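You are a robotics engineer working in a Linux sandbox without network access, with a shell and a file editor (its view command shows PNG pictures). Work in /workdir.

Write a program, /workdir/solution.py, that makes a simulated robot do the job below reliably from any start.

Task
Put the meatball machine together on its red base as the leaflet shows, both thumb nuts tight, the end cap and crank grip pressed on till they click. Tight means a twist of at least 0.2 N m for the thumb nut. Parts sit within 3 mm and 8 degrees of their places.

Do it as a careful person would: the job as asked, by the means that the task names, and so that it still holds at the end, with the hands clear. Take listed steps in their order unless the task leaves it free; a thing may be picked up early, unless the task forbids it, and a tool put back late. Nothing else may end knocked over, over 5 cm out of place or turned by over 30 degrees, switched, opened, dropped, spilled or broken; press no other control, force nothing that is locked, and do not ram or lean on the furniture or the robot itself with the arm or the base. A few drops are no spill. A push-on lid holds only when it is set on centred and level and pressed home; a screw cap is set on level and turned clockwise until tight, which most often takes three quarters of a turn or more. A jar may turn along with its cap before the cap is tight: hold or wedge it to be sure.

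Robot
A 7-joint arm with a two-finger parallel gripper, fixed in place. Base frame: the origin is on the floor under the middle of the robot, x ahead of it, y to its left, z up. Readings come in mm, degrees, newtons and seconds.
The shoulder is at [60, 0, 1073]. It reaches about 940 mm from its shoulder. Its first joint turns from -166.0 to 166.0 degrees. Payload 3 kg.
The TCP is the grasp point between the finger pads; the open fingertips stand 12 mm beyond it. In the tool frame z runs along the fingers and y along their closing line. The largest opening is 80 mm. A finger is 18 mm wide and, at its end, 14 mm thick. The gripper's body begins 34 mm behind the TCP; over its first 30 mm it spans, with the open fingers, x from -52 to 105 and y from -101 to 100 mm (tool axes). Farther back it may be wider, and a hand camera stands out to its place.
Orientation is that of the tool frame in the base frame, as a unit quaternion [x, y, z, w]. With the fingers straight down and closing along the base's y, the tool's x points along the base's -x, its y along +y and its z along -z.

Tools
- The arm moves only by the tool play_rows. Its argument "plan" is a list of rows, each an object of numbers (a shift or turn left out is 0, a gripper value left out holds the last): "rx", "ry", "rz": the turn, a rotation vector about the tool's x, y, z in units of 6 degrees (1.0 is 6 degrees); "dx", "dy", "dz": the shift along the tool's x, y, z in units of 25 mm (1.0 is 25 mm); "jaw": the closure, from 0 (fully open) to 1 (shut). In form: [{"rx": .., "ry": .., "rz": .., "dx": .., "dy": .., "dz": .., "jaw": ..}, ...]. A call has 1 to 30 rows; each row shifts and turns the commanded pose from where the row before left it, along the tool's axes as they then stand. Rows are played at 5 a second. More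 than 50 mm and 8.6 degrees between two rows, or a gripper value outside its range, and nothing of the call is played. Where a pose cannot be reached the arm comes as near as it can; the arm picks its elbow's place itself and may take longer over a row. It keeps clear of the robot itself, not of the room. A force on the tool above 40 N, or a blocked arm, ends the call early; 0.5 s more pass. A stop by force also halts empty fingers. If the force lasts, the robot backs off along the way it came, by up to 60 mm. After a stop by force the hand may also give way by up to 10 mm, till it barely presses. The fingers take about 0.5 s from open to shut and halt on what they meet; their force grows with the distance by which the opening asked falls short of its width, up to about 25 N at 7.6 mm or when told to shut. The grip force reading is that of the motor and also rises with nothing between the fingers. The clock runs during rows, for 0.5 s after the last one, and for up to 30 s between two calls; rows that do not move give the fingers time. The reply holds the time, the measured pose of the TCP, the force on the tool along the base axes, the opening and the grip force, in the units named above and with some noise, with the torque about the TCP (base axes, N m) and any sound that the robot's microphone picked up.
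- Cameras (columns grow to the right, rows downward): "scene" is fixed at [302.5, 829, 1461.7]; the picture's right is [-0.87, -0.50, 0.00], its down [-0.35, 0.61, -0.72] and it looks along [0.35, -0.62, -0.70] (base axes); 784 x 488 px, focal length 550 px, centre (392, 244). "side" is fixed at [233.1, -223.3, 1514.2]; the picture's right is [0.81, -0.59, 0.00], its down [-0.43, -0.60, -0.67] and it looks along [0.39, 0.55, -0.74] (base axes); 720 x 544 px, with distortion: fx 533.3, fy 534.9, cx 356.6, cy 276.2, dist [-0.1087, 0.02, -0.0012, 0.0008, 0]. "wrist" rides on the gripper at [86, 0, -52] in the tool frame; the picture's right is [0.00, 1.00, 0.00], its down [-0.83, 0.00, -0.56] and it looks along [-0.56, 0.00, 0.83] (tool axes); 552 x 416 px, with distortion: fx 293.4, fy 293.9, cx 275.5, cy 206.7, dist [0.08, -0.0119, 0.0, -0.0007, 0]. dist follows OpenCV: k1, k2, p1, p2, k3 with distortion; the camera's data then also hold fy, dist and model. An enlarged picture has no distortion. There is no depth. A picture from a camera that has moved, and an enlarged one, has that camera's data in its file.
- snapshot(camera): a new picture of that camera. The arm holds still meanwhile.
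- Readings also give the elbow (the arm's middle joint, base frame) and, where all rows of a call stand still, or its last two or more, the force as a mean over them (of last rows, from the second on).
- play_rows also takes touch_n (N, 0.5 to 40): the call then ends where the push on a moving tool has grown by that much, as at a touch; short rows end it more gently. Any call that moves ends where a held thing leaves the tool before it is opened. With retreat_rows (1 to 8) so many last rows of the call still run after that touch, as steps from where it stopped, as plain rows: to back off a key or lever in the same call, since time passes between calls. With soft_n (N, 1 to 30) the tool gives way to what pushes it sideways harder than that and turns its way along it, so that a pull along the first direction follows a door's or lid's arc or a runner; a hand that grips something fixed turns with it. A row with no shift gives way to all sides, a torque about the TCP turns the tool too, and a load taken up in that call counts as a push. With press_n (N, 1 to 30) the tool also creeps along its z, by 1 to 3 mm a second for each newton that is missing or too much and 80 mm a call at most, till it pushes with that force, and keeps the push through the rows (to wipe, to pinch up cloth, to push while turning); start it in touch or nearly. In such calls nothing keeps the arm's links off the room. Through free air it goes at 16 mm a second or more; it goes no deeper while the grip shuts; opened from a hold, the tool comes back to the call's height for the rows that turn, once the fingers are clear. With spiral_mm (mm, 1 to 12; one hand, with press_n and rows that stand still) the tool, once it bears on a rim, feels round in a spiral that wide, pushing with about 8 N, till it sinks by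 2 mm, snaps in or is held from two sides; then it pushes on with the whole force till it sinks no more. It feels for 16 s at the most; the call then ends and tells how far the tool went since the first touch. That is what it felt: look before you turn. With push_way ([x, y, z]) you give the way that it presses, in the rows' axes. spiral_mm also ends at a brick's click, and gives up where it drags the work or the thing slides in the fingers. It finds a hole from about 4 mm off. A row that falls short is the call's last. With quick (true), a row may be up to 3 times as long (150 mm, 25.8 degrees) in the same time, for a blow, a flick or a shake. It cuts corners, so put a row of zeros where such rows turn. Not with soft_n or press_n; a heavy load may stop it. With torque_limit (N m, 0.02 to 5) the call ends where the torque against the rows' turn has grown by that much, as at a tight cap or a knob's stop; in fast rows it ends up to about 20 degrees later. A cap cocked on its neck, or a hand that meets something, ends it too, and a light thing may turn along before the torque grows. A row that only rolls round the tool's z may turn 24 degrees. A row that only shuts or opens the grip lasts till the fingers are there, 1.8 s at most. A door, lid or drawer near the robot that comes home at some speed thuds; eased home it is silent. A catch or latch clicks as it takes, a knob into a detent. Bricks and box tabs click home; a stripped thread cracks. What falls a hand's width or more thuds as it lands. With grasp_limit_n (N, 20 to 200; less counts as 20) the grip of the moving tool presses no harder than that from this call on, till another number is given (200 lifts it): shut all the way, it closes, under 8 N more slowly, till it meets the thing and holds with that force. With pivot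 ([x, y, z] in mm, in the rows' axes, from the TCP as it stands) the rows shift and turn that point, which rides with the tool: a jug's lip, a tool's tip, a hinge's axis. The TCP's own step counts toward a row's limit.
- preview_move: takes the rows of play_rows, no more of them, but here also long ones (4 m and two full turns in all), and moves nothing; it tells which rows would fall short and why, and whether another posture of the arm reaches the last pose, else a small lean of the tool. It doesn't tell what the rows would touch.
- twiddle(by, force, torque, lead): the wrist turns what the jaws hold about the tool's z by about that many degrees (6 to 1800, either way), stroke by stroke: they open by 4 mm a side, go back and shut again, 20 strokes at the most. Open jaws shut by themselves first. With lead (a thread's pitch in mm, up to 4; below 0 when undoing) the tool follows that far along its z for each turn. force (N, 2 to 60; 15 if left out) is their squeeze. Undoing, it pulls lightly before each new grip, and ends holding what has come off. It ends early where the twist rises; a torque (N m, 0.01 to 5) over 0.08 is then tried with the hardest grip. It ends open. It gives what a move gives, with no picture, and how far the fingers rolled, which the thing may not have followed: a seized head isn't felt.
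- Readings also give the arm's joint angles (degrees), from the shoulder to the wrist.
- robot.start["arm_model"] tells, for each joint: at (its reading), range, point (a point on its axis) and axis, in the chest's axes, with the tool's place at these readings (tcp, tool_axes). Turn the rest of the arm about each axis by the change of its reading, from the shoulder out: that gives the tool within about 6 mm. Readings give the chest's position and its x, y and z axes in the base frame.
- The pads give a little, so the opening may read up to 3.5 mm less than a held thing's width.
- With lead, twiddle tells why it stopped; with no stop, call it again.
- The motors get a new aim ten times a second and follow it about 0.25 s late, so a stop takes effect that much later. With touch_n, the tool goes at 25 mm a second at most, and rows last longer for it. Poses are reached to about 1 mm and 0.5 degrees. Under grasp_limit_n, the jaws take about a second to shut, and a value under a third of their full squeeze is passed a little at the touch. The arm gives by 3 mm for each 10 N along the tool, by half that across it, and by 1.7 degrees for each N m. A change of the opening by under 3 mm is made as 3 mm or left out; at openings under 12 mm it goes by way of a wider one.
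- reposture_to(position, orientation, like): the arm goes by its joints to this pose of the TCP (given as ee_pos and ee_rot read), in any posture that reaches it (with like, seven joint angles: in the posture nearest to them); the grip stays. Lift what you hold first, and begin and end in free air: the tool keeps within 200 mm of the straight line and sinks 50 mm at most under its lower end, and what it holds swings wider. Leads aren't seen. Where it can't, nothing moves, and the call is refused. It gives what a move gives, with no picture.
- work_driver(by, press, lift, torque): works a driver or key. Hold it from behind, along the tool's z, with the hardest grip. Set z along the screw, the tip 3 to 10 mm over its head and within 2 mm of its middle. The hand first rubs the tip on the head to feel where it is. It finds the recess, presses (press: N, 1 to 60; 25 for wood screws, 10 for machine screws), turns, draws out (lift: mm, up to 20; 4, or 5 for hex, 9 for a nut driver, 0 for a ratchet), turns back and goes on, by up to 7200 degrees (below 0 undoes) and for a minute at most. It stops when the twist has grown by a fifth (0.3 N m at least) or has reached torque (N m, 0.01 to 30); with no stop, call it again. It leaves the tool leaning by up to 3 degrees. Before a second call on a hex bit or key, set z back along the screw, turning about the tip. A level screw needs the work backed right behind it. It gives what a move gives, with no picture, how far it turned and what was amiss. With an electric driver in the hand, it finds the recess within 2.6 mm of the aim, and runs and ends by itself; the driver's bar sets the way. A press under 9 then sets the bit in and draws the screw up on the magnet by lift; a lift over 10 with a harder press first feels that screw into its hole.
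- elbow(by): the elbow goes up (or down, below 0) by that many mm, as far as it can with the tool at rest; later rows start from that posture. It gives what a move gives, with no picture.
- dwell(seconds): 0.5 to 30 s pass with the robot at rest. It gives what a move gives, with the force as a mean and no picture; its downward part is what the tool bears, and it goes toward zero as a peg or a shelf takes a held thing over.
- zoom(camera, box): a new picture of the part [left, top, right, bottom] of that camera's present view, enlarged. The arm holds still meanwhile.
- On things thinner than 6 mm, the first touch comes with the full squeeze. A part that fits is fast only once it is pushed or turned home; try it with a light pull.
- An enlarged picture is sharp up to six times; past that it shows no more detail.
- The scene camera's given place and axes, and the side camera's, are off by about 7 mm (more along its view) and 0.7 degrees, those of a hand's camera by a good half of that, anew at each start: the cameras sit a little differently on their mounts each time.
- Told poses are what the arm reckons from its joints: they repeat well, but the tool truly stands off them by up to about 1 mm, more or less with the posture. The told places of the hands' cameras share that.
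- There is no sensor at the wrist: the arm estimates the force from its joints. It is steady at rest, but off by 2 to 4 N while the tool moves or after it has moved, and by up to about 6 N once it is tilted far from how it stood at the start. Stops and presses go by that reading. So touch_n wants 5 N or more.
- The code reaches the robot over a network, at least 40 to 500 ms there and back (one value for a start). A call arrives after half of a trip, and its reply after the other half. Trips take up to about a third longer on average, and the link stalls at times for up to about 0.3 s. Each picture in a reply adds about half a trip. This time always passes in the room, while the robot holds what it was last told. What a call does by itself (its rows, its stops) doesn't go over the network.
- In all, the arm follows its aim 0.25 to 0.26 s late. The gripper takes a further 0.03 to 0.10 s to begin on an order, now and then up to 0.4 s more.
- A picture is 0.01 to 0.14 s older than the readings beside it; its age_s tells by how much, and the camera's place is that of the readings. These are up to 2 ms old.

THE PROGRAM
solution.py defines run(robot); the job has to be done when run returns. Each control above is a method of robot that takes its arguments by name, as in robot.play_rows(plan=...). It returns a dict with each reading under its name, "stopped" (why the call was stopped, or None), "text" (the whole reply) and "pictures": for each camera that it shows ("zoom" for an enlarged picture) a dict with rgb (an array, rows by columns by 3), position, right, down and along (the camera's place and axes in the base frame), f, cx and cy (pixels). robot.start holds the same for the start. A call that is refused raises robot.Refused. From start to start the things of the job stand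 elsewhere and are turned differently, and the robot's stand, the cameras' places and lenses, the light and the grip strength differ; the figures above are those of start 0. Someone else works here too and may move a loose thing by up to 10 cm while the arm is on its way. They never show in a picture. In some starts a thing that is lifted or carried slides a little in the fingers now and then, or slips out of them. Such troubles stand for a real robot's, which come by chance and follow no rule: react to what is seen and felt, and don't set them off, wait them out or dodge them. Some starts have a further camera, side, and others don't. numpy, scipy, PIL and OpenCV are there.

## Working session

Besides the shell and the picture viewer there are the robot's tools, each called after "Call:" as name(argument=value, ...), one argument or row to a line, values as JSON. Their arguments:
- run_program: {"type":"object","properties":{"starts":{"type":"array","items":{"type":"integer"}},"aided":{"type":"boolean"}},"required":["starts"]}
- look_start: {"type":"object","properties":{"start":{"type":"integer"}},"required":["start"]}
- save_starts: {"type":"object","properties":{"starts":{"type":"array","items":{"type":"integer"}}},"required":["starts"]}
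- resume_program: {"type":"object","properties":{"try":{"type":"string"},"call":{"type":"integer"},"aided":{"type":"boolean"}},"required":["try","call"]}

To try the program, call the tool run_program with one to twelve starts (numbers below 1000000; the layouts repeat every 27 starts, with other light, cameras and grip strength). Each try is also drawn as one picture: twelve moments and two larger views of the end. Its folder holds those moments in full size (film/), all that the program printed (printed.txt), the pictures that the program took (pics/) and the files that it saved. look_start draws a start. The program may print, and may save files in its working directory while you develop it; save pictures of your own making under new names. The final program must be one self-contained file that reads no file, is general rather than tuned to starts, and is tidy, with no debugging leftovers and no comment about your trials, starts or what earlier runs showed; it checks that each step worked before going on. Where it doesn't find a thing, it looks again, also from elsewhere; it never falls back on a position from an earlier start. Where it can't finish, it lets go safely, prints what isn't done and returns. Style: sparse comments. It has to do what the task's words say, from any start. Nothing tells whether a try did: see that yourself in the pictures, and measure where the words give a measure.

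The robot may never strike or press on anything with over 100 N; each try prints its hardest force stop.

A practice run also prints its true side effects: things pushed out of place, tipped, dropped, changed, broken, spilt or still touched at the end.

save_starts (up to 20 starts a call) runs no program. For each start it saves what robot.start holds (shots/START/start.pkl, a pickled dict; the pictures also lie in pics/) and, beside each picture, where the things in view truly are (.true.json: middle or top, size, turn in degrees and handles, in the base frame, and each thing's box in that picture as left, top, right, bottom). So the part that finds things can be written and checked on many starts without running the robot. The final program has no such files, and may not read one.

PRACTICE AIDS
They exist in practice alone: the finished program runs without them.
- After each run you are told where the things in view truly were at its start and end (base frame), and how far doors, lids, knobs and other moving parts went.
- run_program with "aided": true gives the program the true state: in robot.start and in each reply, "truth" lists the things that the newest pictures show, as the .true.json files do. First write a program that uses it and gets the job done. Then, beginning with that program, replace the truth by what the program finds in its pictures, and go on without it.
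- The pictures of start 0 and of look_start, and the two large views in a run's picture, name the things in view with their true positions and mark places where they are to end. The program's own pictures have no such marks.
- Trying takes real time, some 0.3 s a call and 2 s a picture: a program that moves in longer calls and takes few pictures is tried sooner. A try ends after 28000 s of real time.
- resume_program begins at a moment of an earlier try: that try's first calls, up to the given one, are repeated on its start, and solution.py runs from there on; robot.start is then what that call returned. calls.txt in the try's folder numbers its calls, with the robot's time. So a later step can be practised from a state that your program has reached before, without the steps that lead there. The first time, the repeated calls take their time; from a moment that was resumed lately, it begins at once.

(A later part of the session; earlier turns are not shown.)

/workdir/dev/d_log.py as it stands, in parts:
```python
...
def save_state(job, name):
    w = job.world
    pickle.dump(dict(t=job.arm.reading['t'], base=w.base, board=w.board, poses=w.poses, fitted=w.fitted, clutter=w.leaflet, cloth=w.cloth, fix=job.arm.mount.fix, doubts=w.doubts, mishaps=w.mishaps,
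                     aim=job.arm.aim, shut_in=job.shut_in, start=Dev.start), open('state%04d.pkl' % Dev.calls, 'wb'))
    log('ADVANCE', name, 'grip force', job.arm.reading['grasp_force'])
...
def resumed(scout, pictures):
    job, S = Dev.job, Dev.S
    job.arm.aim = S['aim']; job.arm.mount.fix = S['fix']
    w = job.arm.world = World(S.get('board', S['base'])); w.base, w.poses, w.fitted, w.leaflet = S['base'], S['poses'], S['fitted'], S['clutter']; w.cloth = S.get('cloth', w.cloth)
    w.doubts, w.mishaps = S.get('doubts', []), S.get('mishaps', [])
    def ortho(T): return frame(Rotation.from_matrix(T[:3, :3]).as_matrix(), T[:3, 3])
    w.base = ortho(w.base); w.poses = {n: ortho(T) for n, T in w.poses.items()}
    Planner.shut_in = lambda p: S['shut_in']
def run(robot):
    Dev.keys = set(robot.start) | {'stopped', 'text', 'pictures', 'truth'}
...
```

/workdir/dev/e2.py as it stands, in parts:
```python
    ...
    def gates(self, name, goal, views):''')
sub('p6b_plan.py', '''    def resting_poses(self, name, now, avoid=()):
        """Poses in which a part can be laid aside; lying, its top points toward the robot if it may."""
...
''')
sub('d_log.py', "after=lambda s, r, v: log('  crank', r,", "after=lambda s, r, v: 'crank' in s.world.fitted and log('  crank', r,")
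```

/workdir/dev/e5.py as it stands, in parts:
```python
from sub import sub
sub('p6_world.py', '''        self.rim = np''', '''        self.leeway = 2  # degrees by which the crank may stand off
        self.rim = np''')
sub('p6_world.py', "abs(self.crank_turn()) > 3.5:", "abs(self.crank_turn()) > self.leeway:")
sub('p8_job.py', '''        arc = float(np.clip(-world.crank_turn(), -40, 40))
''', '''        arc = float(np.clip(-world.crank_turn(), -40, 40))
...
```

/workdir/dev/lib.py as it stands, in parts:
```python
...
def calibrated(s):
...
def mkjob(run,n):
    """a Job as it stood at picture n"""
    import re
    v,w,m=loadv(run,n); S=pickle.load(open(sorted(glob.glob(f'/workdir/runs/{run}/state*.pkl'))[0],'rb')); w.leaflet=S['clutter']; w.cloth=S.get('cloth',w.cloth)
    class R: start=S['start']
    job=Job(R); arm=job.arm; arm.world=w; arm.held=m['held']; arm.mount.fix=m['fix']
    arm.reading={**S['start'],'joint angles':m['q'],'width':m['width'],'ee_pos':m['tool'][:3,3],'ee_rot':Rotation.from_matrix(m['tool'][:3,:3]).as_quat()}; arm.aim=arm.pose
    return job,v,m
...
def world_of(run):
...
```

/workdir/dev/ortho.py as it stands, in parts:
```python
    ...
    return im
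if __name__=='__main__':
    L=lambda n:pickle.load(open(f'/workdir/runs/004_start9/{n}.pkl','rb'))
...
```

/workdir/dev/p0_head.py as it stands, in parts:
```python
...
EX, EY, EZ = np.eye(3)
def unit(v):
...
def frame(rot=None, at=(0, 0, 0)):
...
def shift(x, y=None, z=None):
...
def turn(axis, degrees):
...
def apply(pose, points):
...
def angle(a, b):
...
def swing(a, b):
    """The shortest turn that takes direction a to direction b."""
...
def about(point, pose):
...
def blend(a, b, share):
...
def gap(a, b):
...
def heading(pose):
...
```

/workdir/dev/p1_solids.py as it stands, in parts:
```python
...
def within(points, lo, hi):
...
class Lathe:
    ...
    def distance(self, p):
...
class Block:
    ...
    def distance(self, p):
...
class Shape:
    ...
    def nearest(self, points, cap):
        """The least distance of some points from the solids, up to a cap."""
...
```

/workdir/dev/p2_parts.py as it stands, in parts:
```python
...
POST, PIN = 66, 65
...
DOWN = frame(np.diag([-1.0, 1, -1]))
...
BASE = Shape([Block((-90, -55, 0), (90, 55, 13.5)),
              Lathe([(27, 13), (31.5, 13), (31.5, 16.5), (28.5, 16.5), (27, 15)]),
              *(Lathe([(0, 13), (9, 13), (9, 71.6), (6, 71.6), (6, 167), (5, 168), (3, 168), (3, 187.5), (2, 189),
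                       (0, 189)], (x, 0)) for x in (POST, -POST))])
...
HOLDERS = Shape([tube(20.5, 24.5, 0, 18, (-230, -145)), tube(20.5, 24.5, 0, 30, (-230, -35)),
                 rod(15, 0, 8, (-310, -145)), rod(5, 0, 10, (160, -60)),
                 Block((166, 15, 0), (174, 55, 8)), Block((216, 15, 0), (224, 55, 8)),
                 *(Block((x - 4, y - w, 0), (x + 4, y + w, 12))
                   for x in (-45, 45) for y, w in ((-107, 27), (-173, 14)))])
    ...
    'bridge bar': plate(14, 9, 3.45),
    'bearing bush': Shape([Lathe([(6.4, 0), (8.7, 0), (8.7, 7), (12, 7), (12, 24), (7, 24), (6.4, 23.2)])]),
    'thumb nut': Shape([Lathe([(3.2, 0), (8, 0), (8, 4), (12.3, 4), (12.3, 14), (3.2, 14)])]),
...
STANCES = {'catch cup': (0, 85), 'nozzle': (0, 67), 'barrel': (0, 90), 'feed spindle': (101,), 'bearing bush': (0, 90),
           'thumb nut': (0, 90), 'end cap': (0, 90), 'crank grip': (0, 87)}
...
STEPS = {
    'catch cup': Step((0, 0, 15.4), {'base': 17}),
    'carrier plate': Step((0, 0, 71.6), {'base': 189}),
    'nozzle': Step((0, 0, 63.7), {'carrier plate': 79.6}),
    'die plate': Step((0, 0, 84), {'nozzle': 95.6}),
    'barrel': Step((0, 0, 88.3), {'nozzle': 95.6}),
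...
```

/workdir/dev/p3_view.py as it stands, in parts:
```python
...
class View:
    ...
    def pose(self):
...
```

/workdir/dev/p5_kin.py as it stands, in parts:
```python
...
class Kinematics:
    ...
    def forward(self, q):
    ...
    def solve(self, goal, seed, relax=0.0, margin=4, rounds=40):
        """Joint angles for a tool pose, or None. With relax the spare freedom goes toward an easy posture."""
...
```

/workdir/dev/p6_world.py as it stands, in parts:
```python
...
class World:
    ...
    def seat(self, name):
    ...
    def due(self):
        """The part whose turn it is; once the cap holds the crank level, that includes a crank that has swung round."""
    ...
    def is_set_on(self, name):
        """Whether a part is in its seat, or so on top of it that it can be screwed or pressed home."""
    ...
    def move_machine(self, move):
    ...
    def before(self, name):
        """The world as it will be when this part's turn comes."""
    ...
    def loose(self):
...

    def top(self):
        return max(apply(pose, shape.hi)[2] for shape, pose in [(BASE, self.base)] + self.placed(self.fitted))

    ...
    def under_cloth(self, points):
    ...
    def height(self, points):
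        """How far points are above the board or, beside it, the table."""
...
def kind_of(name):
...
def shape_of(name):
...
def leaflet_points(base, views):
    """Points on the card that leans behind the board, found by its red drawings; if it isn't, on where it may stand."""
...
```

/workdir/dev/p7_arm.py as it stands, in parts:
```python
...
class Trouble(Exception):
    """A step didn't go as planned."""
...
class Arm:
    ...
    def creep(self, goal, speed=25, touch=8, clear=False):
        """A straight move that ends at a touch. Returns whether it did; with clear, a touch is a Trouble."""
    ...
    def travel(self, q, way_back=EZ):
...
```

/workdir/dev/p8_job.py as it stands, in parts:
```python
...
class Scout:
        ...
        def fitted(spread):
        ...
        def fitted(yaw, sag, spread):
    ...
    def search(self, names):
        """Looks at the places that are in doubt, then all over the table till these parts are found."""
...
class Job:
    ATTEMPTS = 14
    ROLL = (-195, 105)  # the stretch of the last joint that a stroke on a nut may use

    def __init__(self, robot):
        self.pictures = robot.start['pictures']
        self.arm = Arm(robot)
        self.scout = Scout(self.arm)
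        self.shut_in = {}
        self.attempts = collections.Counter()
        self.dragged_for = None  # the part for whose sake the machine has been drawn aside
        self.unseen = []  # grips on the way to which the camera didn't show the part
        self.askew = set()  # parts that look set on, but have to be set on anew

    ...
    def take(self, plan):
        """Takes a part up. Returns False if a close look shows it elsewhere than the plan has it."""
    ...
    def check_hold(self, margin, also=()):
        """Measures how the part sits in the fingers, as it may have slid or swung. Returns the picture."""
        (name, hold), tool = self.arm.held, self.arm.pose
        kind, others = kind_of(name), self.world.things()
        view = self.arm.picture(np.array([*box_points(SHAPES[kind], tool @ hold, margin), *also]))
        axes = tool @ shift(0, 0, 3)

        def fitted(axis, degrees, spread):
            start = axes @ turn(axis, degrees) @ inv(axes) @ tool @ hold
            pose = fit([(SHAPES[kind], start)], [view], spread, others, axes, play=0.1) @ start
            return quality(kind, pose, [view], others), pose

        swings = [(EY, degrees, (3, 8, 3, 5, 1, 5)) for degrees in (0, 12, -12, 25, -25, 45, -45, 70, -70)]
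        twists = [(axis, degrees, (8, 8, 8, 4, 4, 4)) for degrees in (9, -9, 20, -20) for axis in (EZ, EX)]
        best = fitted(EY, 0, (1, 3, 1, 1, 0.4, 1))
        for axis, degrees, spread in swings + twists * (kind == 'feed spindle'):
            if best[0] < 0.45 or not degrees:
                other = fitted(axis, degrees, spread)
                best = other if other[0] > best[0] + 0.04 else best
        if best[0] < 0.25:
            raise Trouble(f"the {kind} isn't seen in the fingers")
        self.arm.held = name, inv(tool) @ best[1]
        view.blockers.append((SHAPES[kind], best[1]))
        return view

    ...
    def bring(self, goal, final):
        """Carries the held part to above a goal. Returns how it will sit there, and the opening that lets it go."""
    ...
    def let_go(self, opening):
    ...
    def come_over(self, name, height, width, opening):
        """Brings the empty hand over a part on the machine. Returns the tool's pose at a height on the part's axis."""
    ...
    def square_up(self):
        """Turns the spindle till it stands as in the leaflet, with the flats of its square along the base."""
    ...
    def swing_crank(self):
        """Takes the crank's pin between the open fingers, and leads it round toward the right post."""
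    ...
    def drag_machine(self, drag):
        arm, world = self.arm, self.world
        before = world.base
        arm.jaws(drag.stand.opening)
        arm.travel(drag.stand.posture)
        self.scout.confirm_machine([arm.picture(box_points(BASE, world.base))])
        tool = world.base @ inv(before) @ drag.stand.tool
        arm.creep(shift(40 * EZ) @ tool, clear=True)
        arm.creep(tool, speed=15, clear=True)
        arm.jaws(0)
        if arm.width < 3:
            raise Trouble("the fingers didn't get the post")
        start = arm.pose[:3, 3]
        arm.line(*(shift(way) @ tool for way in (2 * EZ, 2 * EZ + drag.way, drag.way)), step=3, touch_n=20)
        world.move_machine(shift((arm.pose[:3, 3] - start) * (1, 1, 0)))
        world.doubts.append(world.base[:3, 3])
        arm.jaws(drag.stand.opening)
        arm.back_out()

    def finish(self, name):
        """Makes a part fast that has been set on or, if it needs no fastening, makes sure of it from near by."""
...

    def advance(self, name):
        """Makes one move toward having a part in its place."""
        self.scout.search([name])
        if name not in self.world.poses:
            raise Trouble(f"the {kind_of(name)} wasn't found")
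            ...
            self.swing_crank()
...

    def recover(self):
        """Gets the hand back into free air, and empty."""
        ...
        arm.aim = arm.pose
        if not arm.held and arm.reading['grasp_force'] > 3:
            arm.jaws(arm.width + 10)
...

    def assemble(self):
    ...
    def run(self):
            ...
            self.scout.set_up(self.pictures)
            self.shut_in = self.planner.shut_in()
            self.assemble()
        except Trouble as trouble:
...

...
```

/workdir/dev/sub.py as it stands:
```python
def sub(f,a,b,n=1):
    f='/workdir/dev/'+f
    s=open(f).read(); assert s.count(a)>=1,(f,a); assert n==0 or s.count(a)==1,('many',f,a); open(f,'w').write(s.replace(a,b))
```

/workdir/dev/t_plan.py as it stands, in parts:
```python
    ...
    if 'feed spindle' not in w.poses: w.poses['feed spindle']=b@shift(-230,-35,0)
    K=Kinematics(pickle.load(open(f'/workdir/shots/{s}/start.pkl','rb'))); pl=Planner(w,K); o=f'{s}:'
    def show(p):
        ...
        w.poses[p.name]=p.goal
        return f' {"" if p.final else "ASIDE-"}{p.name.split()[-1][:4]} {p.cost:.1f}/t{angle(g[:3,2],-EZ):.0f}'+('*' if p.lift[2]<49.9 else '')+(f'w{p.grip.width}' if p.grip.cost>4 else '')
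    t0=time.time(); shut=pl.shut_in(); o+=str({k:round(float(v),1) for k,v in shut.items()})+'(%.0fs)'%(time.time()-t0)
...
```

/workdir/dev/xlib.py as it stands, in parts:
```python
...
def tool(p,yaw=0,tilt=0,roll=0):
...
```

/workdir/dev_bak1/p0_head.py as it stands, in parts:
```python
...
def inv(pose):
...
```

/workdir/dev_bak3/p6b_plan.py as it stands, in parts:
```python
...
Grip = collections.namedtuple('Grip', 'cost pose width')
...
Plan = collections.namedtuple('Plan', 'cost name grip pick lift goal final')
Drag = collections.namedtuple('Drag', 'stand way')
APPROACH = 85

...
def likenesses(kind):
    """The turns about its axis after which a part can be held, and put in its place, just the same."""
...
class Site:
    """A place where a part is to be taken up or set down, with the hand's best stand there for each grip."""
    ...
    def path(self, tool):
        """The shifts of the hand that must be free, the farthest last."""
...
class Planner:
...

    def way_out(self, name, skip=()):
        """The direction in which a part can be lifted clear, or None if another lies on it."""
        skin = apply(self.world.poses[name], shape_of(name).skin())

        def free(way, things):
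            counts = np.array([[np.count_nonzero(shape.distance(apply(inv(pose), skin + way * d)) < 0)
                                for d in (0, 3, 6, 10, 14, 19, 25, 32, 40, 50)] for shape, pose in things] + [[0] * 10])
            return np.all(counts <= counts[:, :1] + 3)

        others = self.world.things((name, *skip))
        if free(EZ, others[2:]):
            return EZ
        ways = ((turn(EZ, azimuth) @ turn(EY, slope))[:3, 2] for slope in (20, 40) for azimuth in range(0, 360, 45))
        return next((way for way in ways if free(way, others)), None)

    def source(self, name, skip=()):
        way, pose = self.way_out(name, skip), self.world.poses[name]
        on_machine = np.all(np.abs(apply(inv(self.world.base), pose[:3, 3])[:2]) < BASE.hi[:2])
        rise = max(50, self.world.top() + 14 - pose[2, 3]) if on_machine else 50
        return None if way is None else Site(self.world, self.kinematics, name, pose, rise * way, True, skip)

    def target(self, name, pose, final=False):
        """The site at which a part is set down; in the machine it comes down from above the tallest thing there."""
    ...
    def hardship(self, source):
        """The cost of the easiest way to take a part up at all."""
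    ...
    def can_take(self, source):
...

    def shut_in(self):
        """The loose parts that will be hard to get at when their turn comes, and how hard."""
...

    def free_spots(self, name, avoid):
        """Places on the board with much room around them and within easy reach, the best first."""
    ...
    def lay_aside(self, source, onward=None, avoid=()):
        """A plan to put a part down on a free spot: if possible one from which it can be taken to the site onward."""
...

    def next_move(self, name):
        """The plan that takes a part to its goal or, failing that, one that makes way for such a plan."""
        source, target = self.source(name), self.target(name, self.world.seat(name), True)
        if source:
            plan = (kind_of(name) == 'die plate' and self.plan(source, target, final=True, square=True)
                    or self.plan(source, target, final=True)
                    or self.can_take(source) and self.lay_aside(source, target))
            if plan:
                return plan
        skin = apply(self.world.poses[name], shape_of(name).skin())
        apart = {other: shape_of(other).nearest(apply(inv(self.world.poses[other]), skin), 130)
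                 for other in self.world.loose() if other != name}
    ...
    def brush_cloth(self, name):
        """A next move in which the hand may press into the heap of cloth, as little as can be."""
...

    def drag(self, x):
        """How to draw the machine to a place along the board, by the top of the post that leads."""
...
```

```bash
cd /workdir/dev; cat > /tmp/e3.py <<'E'
import sys,re; sys.path.insert(0,'/workdir/dev')
from sub import sub
def between(f,a,b,new):
    s=open('/workdir/dev/'+f).read(); i=s.index(a); j=s.index(b,i) if b else len(s)
    open('/workdir/dev/'+f,'w').write(s[:i]+new+s[j:])
between('p6b_plan.py',"    def way_out(","    def target(",'''    def way_out(self, name, skip=()):
        """The shift after which a part can rise freely, or None if it is hemmed in."""
        world, skin = self.world, self.world.skin(name)

        def sunk(shape, pose, by):
            return np.count_nonzero(shape.distance(within(apply(inv(pose), skin + by), shape.lo, shape.hi)) < 0)

        things = [(shape, pose, sunk(shape, pose, 0) + 3) for shape, pose in world.things((name, *skip))]
        slants = [(turn(EZ, yaw) @ turn(EY, slope))[:3, 2] for slope in (20, 40, 60, 80) for yaw in range(0, 360, 45)]
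        for length, way in itertools.product(range(50, 151, 20), [EZ] + slants):
            bend = (length - 15) * way
            shifts = np.r_[np.outer(np.arange(3, length, 4), way), bend + np.outer(np.arange(0, 200, 12), EZ)]
            if not world.under_cloth(skin + bend) and all(
                    sunk(shape, pose, by) <= most for by in shifts for shape, pose, most in things[2 * (way is EZ):]):
                return max(length, (way is EZ and world.on_base(name)) * (world.top() + 14 - skin[:, 2].min())) * way
        return None

    def source(self, name, skip=()):
        way = self.way_out(name, skip)
        return None if way is None else Site(self.world, self.kinematics, name, self.world.poses[name], way, True, skip)

''')
between('p6b_plan.py',"    def shut_in(","    def free_spots(",'')
between('p6b_plan.py',"    def next_move(","        apart = {other",'''    def next_move(self, name):
        """The plan that takes a part to its goal, or aside if it isn't due yet; else one that makes way for that."""
        source, skin, plan = self.source(name), self.world.skin(name), None
        target = self.target(name, self.world.seat(name), True) if name == self.world.due() else None
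        if source and target:
            plan = (kind_of(name) == 'die plate' and self.plan(source, target, final=True, square=True)
                    or self.plan(source, target, final=True))
        if plan := plan or self.can_take(source) and self.lay_aside(source, target):
            return plan
''')
between('p6b_plan.py',"    def drag(",None,'''    def drag(self, side, x=0, y=0):
        """How to draw the machine off its first place by x and y, by the top of a post; its far end trails."""
        world, nut = self.world, 'thumb nut 1' if side > 0 else 'thumb nut 2'
        post, tail = apply(world.base, [(side * POST, 0, 0), (-side * BASE.hi[0], 0, 0)])
        way = apply(world.board, (side * POST + x, y, 0)) - post
        move = shift(way) @ about(post, swing(unit(post - tail), unit(post + way - tail)))
        cloud = np.concatenate([apply(world.board, HOLDERS.skin()), *map(world.skin, world.loose())])
        if any(BASE.nearest(apply(inv(blend(world.base, move @ world.base, k / 3)), cloud), 5) < 5 for k in (1, 2, 3)):
            return None
        site = Site(world, self.kinematics, nut, world.seat(nut), 40 * EZ, False)
        stand = site.stand(Grip(0, shift(0, 0, 15.5) @ DOWN, 25), likenesses('thumb nut'))
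        if not stand or self.kinematics.solve(shift(way) @ stand.tool, stand.posture) is None:
            return None
        return Drag(stand, way, move)

    def make_room(self, name):
        """A drag of the machine after which a part that lies behind it can be got at."""
        for drag in filter(None, itertools.starmap(self.drag, DRAGS)):
            after = copy.copy(self.world)
            after.move_machine(drag.move)
            if Planner(after, self.kinematics).next_move(name):
                return drag
        return None


''')
sub('p6b_plan.py',"Drag = collections.namedtuple('Drag', 'stand way')\nAPPROACH = 85","Drag = collections.namedtuple('Drag', 'stand way move')\nDRAGS = ((1, 44), (-1, -44), (1, -24, -17), (-1, 24, -17), (1, 60), (-1, -105))\nAPPROACH = 85")
sub('p6_world.py',"""    def top(self):""","""    def skin(self, name):
        return apply(self.poses[name], shape_of(name).skin())

    def on_base(self, name):
        return np.any(np.all(np.abs(apply(inv(self.base), self.skin(name))[:, :2]) < BASE.hi[:2] - 4, 1))

    def top(self):""")
sub('p8_job.py',"ATTEMPTS = 14","ATTEMPTS = 18")
sub('p8_job.py',"        self.shut_in = {}\n","        self.outlook = {}  # how hard it will be to take a part from a place when its turn comes\n")
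sub('p8_job.py',"            self.shut_in = self.planner.shut_in()\n","")
sub('p8_job.py',"""        world.move_machine(shift((arm.pose[:3, 3] - start) * (1, 1, 0)))""","""        world.move_machine(shift((arm.pose[:3, 3] - start - drag.way) * (1, 1, 0)) @ drag.move)""")
between('p8_job.py',"    def advance(","    def recover(",'''    def is_urgent(self, name):
        """Whether a loose part is in the way, or would be much harder to get at when its turn comes."""
        world, planner = self.world, self.planner
        at = apply(inv(world.base), world.poses[name][:3, 3])
        if name == world.due() or world.is_set_on(name) or np.linalg.norm(at) > 260 or self.attempts[name] > 4:
            return False
        key = name, *np.round(at / 25)
        if key not in self.outlook:
            later = Planner(world.before(name), self.arm.kinematics)
            self.outlook[key] = math.inf if world.on_base(name) else later.hardship(later.source(name))
        return self.outlook[key] > 6 and planner.hardship(planner.source(name)) <= self.outlook[key] - 2

    def fetch(self, name):
        """Takes a part to its place or aside, or makes room for that."""
        world, planner = self.world, self.planner
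        if plan := planner.next_move(name) or planner.brush_cloth(name):
            if plan.final and name == 'crank' and world.height(world.poses[name][:3, 3]) < 100:
                self.square_up()
            if self.take(plan):
                (self.put_in if plan.final else self.lay_down)(plan.goal)
        elif drag := planner.make_room(name):
            self.dragged_for = name
            self.drag_machine(drag)
        else:
            self.attempts[name] += 3
            world.doubts.append(world.poses[name][:3, 3])
            raise Trouble(f'no way was found to take the {kind_of(name)}')

    def advance(self, name):
        """Makes one move toward having a part in its place."""
        world = self.world
        self.scout.search([name])
        if name not in world.poses:
            raise Trouble(f"the {kind_of(name)} wasn't found")
        if name in world.fitted:
            self.swing_crank()
        elif world.is_set_on(name) and name not in self.askew:
            self.finish(name)
        elif other := next(filter(self.is_urgent, world.loose()), None):
            self.attempts.update({other: 1, name: -1})
            self.fetch(other)
        else:
            self.fetch(name)

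    def draw_back(self):
        """Returns a machine that was drawn far aside, once the part for which that was done is on."""
        if self.dragged_for in self.world.fitted:
            x, y, _ = apply(inv(self.world.board), self.world.base[:3, 3])
            if math.hypot(x, y) < 42:
                self.dragged_for = None
            elif drag := self.planner.drag(-np.sign(x)):
                self.drag_machine(drag)
                self.scout.search([])

''')
sub('d_log.py',"shut_in=job.shut_in, ","")
sub('d_log.py',"    Planner.shut_in = lambda p: S['shut_in']\n","")
E
python3 /tmp/e3.py; ./mk.sh; python3 unused.py; grep -n "def swing" -A8 p0_head.py; grep -n "def blend" -A6 p0_head.py; grep -n "shape_of(name).skin()" p*.py
```

```text
2419 ../solution.py
0 lines over 120
59:def swing(a, b):
60-    """The shortest turn that takes direction a to direction b."""
61-    axis = np.cross(a, b)
62-    if np.linalg.norm(axis) < 1e-9:
63-        axis = np.cross(a, EX if abs(a[0]) < 0.9 else EY)
64-    return turn(axis, angle(a, b))
65-
66-
67-def about(point, pose):
71:def blend(a, b, share):
72-    pose = a @ spin(rotvec(inv(a) @ b) * share)
73-    pose[:3, 3] = a[:3, 3] + (b[:3, 3] - a[:3, 3]) * share
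74-    return pose
75-
76-
77-def gap(a, b):
p6_world.py:84:        return apply(self.poses[name], shape_of(name).skin())
p6b_plan.py:49:        self.own = apply(pose, shape_of(name).skin())
```

```bash
cd /workdir/dev; mkdir -p lay; cat > t_lay.py <<'E'
from lib import *
b19,_,_,cloth=pickle.load(open('/tmp/w_032_start19.pkl','rb')); cloth=apply(inv(b19),cloth)
for s in map(int,sys.argv[1:]):
    if s<14:
        V,P=calibrated(s); b=P[0]; poses=pickle.load(open(f'/tmp/found{s}.pkl','rb')); leaf=leaflet_points(b,V[:6])
        if 'feed spindle' not in poses: poses['feed spindle']=b@shift(-230,-35,0)
    else:
        run=[os.path.basename(r) for r in sorted(glob.glob(f'/workdir/runs/0*_start{s}')) if not os.path.exists(r+'/log.txt')][0]
        w,K,V=world_of(run); b,poses,leaf=w.board,w.poses,w.leaflet
    print(s,[n for n in STEPS if n not in poses],flush=True)
    pickle.dump((b,poses,leaf,apply(b,cloth)),open(f'lay/{s}.pkl','wb'))
E
cat > t_dry.py <<'E'
"""dry run: python3 t_dry.py LAYOUT[:SEED] ..."""
from lib import *
import traceback
OUT=[]
def say(*a): OUT.append(' '.join(map(str,a)))
def short(n): return n.replace('thumb ','').replace(' ','')[-6:]
def put(self,q,width=None):
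    T=self.kinematics.forward(q); self.reading={**self.reading,'joint angles':q,'ee_pos':T[:3,3],'ee_rot':Rotation.from_matrix(T[:3,:3]).as_quat()}; self.aim=self.pose
Arm.repose=lambda self,q,splits=3: put(self,q)
def line(self,*goals,**k):
    for g in goals:
        a=self.aim; n=1+int(gap(a,g)[0]/40)
        for i in range(n):
            q=self.kinematics.solve(blend(a,g,(i+1)/n),self.q,margin=0.5)
            if q is None: say('<unreach %.0f>'%gap(self.aim,g)[0]); return
            put(self,q)
Arm.line=line
def jaws(self,o): self.reading={**self.reading,'width':o}
Arm.jaws=jaws; Arm.picture=lambda *a:None; Arm.call=lambda *a,**k:None; Arm.settle=lambda *a:None; Arm.play=lambda *a,**k:None
def search(self,names): self.world.doubts=[]
Scout.search=search; Scout.resting=lambda *a:True; Scout.confirm_machine=lambda *a:None; Scout.inspect=lambda *a:0
Job.check_hold=lambda *a:None
def drop(w,name,at,rng,spread,tumble):
    kind=kind_of(name); old=w.poses.pop(name,None)
    for _ in range(300):
        if tumble:
            tilt=rng.choice(STANCES.get(kind,(0,))+((180,) if kind in ('bearing bush','thumb nut','end cap','hopper','nozzle') and rng.random()<.3 else ()))
            R=turn(EZ,rng.uniform(0,360))@turn(EY,tilt)
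        else: R=frame(old[:3,:3])
        T=R@shift(-shape_of(name).middle); a=rng.uniform(0,7); p=at+rng.uniform(*spread)*np.array([np.cos(a),np.sin(a),0]); T=shift(p[0],p[1],900)@T
        sk=apply(T,shape_of(name).skin()); T=shift(0,0,-w.height(sk).min())@T; sk=apply(T,shape_of(name).skin()); l=apply(inv(w.board),sk)
        if l[:,1].min()>-235 and l[:,1].max()<165 and shape_of(name).nearest(apply(inv(T),w.cloud()),3)>(0 if tumble else 2.9) and not w.under_cloth(sk):
            w.poses[name]=T
            if not w.on_base(name): say('{%s to %s t%.0f}'%(short(name),l.mean(0)[:2].round(),angle(T[:3,2],EZ))); return
            del w.poses[name]
    w.poses[name]=old
_take=Job.take
def take(self,p):
    w=self.world; g=p.grip.pose
    if RNG and RNG.random()<0.12:
        self.arm.jaws(p.pick.opening); self.arm.travel(p.pick.posture,-p.pick.tool[:3,2])
        slip=RNG.random()<.6
        drop(w,p.name,apply(w.poses[p.name],shape_of(p.name).middle),RNG,(0,50) if slip else (50,100),slip); return False
    say(f'{"" if p.final else "ASIDE-"}{short(p.name)} {p.cost:.1f}'+('*%.0f'%np.linalg.norm(p.lift) if np.linalg.norm(p.lift[:2])>1 else '')+(f'w{p.grip.width}' if p.grip.cost>4 else ''))
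    self.w=p.grip.width-1.5
    Arm.jaws=lambda a,o: jaws(a,o or self.w)
    return _take(self,p)
Job.take=take
def put_in(self,goal):
    name=self.arm.held[0]; goal,opening=self.bring(goal,True); self.arm.creep(shift(STEPS[name].proud*EZ)@goal@inv(self.arm.held[1])); self.let_go(opening)
    self.world.poses[name]=goal
    if not STEPS[name].proud: self.world.fitted.append(name)
Job.put_in=put_in
Job.square_up=lambda self: self.come_over('feed spindle',116,10,24)
def tighten(self,n): self.come_over(n,15.5,25,34)
Job.tighten=tighten; Job.press_home=lambda self,n: self.come_over(n,shape_of(n).hi[2]+15,0,0)
_drag=Job.drag_machine
def drag(self,d):
    Arm.jaws=lambda a,o: jaws(a,o or 5); _drag(self,d); T=inv(self.world.board)@self.world.base; say('DRAG',T[:2,3].round(),round(heading(T)))
Job.drag_machine=drag
def load(s):
    b,poses,leaf,cloth=pickle.load(open(f'/workdir/dev/lay/{s}.pkl','rb')); w=World(b); w.poses,w.leaflet,w.cloth=dict(poses),leaf,cloth
    class R: start=pickle.load(open(f'/workdir/shots/{s}/start.pkl','rb'))
    job=Job(R); job.arm.world=w; job.arm.reading={**R.start,'grasp_force':0}
    return job
if __name__=='__main__':
  _print=print
  print=lambda *a:say('[',*a,']')
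  for arg in sys.argv[1:]:
    s,_,seed=arg.partition(':'); RNG=np.random.default_rng([int(s),int(seed)]) if seed else None
    job=load(s); OUT.clear(); t=time.time(); ok='ok'
    try: job.assemble()
    except Trouble as e:
        ok='FAIL'; say('STOP',e); w=job.world; pickle.dump((w.base,w.poses,w.fitted,job.arm.held,job.arm.q),open(f'/tmp/fail_{s}_{seed}.pkl','wb'))
    _print(arg,ok,'%.0fs'%(time.time()-t),' '.join(k for k,_ in itertools.groupby(OUT)),flush=True)
E
export OMP_NUM_THREADS=1 OPENBLAS_NUM_THREADS=1
(python3 t_lay.py 14 16 17 18 > /tmp/l1.txt 2>&1 &) ; timeout 560 python3 t_lay.py 23 0 1 2 3 4 5 6 7 8 9 10 11 12 13 15 19 20 21 22; cat /tmp/l1.txt
```

```text
23 []
0 []
1 []
2 []
3 []
4 []
5 []
6 []
7 []
8 []
9 []
10 []
11 []
12 []
13 []
15 []
19 []
14 []bash: 11166 Killed                     timeout 560 python3 t_lay.py 23 0 1 2 3 4 5 6 7 8 9 10 11 12 13 15 19 20 21 22
```

```bash
cd /workdir/dev; ls; ls lay; cat /tmp/l1.txt 2>/dev/null | tail; ps aux | grep python | head; wc -l p*.py; free -m
```

```text
d_cloth.py
d_drag.py
d_exp.py
d_leaf.py
d_log.py
d_survey.py
e1.py
e2.py
e3.py
e4.py
e5.py
final_v1.txt
final_v2.txt
geo.py
lay
lg.sh
lib.py
mk.sh
mont.py
ortho.py
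p0_head.py
p1_solids.py
p2_parts.py
p3_view.py
p4a_base.py
p4b_fit.py
p4c_search.py
p5_kin.py
p6_world.py
p6b_plan.py
p7_arm.py
p8_job.py
shapes0.py
sub.py
t.py
t_cal.py
t_det.py
t_dry.py
t_lay.py
t_or.py
t_plan.py
t_tr.py
t_true.py
unused.py
xlib.py
0.pkl
1.pkl
10.pkl
11.pkl
12.pkl
13.pkl
14.pkl
15.pkl
16.pkl
17.pkl
18.pkl
19.pkl
2.pkl
23.pkl
3.pkl
4.pkl
5.pkl
6.pkl
7.pkl
8.pkl
9.pkl
14 []
16 []
17 []
18 []
agent    11197  0.0  0.0   4320  2672 ?        S    13:49   0:00 grep python
    92 p0_head.py
   188 p1_solids.py
   144 p2_parts.py
    99 p3_view.py
    33 p4a_base.py
   100 p4b_fit.py
   235 p4c_search.py
   103 p5_kin.py
   180 p6_world.py
   272 p6b_plan.py
   265 p7_arm.py
   708 p8_job.py
  2419 total
               total        used        free      shared  buff/cache   available
Mem:            3987         311        3741          13         116        3675
Swap:              0           0           0
```

```bash
cd /workdir/dev; cat t_lay.py; cat t_dry.py; cat mk.sh
```

```text
from lib import *
b19,_,_,cloth=pickle.load(open('/tmp/w_032_start19.pkl','rb')); cloth=apply(inv(b19),cloth)
for s in map(int,sys.argv[1:]):
    if s<14:
        V,P=calibrated(s); b=P[0]; poses=pickle.load(open(f'/tmp/found{s}.pkl','rb')); leaf=leaflet_points(b,V[:6])
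        if 'feed spindle' not in poses: poses['feed spindle']=b@shift(-230,-35,0)
    else:
        run=[os.path.basename(r) for r in sorted(glob.glob(f'/workdir/runs/0*_start{s}')) if not os.path.exists(r+'/log.txt')][0]
        w,K,V=world_of(run); b,poses,leaf=w.board,w.poses,w.leaflet
    print(s,[n for n in STEPS if n not in poses],flush=True)
    pickle.dump((b,poses,leaf,apply(b,cloth)),open(f'lay/{s}.pkl','wb'))
"""dry run: python3 t_dry.py LAYOUT[:SEED] ..."""
from lib import *
import traceback
OUT=[]
def say(*a): OUT.append(' '.join(map(str,a)))
def short(n): return n.replace('thumb ','').replace(' ','')[-6:]
def put(self,q,width=None):
    T=self.kinematics.forward(q); self.reading={**self.reading,'joint angles':q,'ee_pos':T[:3,3],'ee_rot':Rotation.from_matrix(T[:3,:3]).as_quat()}; self.aim=self.pose
Arm.repose=lambda self,q,splits=3: put(self,q)
def line(self,*goals,**k):
    for g in goals:
        a=self.aim; n=1+int(gap(a,g)[0]/40)
        for i in range(n):
            q=self.kinematics.solve(blend(a,g,(i+1)/n),self.q,margin=0.5)
            if q is None: say('<unreach %.0f>'%gap(self.aim,g)[0]); return
            put(self,q)
Arm.line=line
def jaws(self,o): self.reading={**self.reading,'width':o}
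Arm.jaws=jaws; Arm.picture=lambda *a:None; Arm.call=lambda *a,**k:None; Arm.settle=lambda *a:None; Arm.play=lambda *a,**k:None
def search(self,names): self.world.doubts=[]
Scout.search=search; Scout.resting=lambda *a:True; Scout.confirm_machine=lambda *a:None; Scout.inspect=lambda *a:0
Job.check_hold=lambda *a:None
def drop(w,name,at,rng,spread,tumble):
    kind=kind_of(name); old=w.poses.pop(name,None)
    for _ in range(300):
        if tumble:
            tilt=rng.choice(STANCES.get(kind,(0,))+((180,) if kind in ('bearing bush','thumb nut','end cap','hopper','nozzle') and rng.random()<.3 else ()))
            R=turn(EZ,rng.uniform(0,360))@turn(EY,tilt)
        else: R=frame(old[:3,:3])
        T=R@shift(-shape_of(name).middle); a=rng.uniform(0,7); p=at+rng.uniform(*spread)*np.array([np.cos(a),np.sin(a),0]); T=shift(p[0],p[1],900)@T
        sk=apply(T,shape_of(name).skin()); T=shift(0,0,-w.height(sk).min())@T; sk=apply(T,shape_of(name).skin()); l=apply(inv(w.board),sk)
        if l[:,1].min()>-235 and l[:,1].max()<165 and shape_of(name).nearest(apply(inv(T),w.cloud()),3)>(0 if tumble else 2.9) and not w.under_cloth(sk):
            w.poses[name]=T
            if not w.on_base(name): say('{%s to %s t%.0f}'%(short(name),l.mean(0)[:2].round(),angle(T[:3,2],EZ))); return
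            del w.poses[name]
    w.poses[name]=old
_take=Job.take
def take(self,p):
    w=self.world; g=p.grip.pose
    if RNG and RNG.random()<0.12:
        self.arm.jaws(p.pick.opening); self.arm.travel(p.pick.posture,-p.pick.tool[:3,2])
        slip=RNG.random()<.6
        drop(w,p.name,apply(w.poses[p.name],shape_of(p.name).middle),RNG,(0,50) if slip else (50,100),slip); return False
    say(f'{"" if p.final else "ASIDE-"}{short(p.name)} {p.cost:.1f}'+('*%.0f'%np.linalg.norm(p.lift) if np.linalg.norm(p.lift[:2])>1 else '')+(f'w{p.grip.width}' if p.grip.cost>4 else ''))
    self.w=p.grip.width-1.5
    Arm.jaws=lambda a,o: jaws(a,o or self.w)
    return _take(self,p)
Job.take=take
def put_in(self,goal):
    name=self.arm.held[0]; goal,opening=self.bring(goal,True); self.arm.creep(shift(STEPS[name].proud*EZ)@goal@inv(self.arm.held[1])); self.let_go(opening)
    self.world.poses[name]=goal
    if not STEPS[name].proud: self.world.fitted.append(name)
Job.put_in=put_in
Job.square_up=lambda self: self.come_over('feed spindle',116,10,24)
def tighten(self,n): self.come_over(n,15.5,25,34)
Job.tighten=tighten; Job.press_home=lambda self,n: self.come_over(n,shape_of(n).hi[2]+15,0,0)
_drag=Job.drag_machine
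def drag(self,d):
    Arm.jaws=lambda a,o: jaws(a,o or 5); _drag(self,d); T=inv(self.world.board)@self.world.base; say('DRAG',T[:2,3].round(),round(heading(T)))
Job.drag_machine=drag
def load(s):
    b,poses,leaf,cloth=pickle.load(open(f'/workdir/dev/lay/{s}.pkl','rb')); w=World(b); w.poses,w.leaflet,w.cloth=dict(poses),leaf,cloth
    class R: start=pickle.load(open(f'/workdir/shots/{s}/start.pkl','rb'))
    job=Job(R); job.arm.world=w; job.arm.reading={**R.start,'grasp_force':0}
    return job
if __name__=='__main__':
  _print=print
  print=lambda *a:say('[',*a,']')
  for arg in sys.argv[1:]:
    s,_,seed=arg.partition(':'); RNG=np.random.default_rng([int(s),int(seed)]) if seed else None
    job=load(s); OUT.clear(); t=time.time(); ok='ok'
    try: job.assemble()
    except Trouble as e:
        ok='FAIL'; say('STOP',e); w=job.world; pickle.dump((w.base,w.poses,w.fitted,job.arm.held,job.arm.q),open(f'/tmp/fail_{s}_{seed}.pkl','wb'))
    _print(arg,ok,'%.0fs'%(time.time()-t),' '.join(k for k,_ in itertools.groupby(OUT)),flush=True)
#!/bin/bash
cd /workdir/dev; cat p[0-9]*.py "$@" > ../solution.py; python3 -m py_compile ../solution.py && wc -l ../solution.py
```

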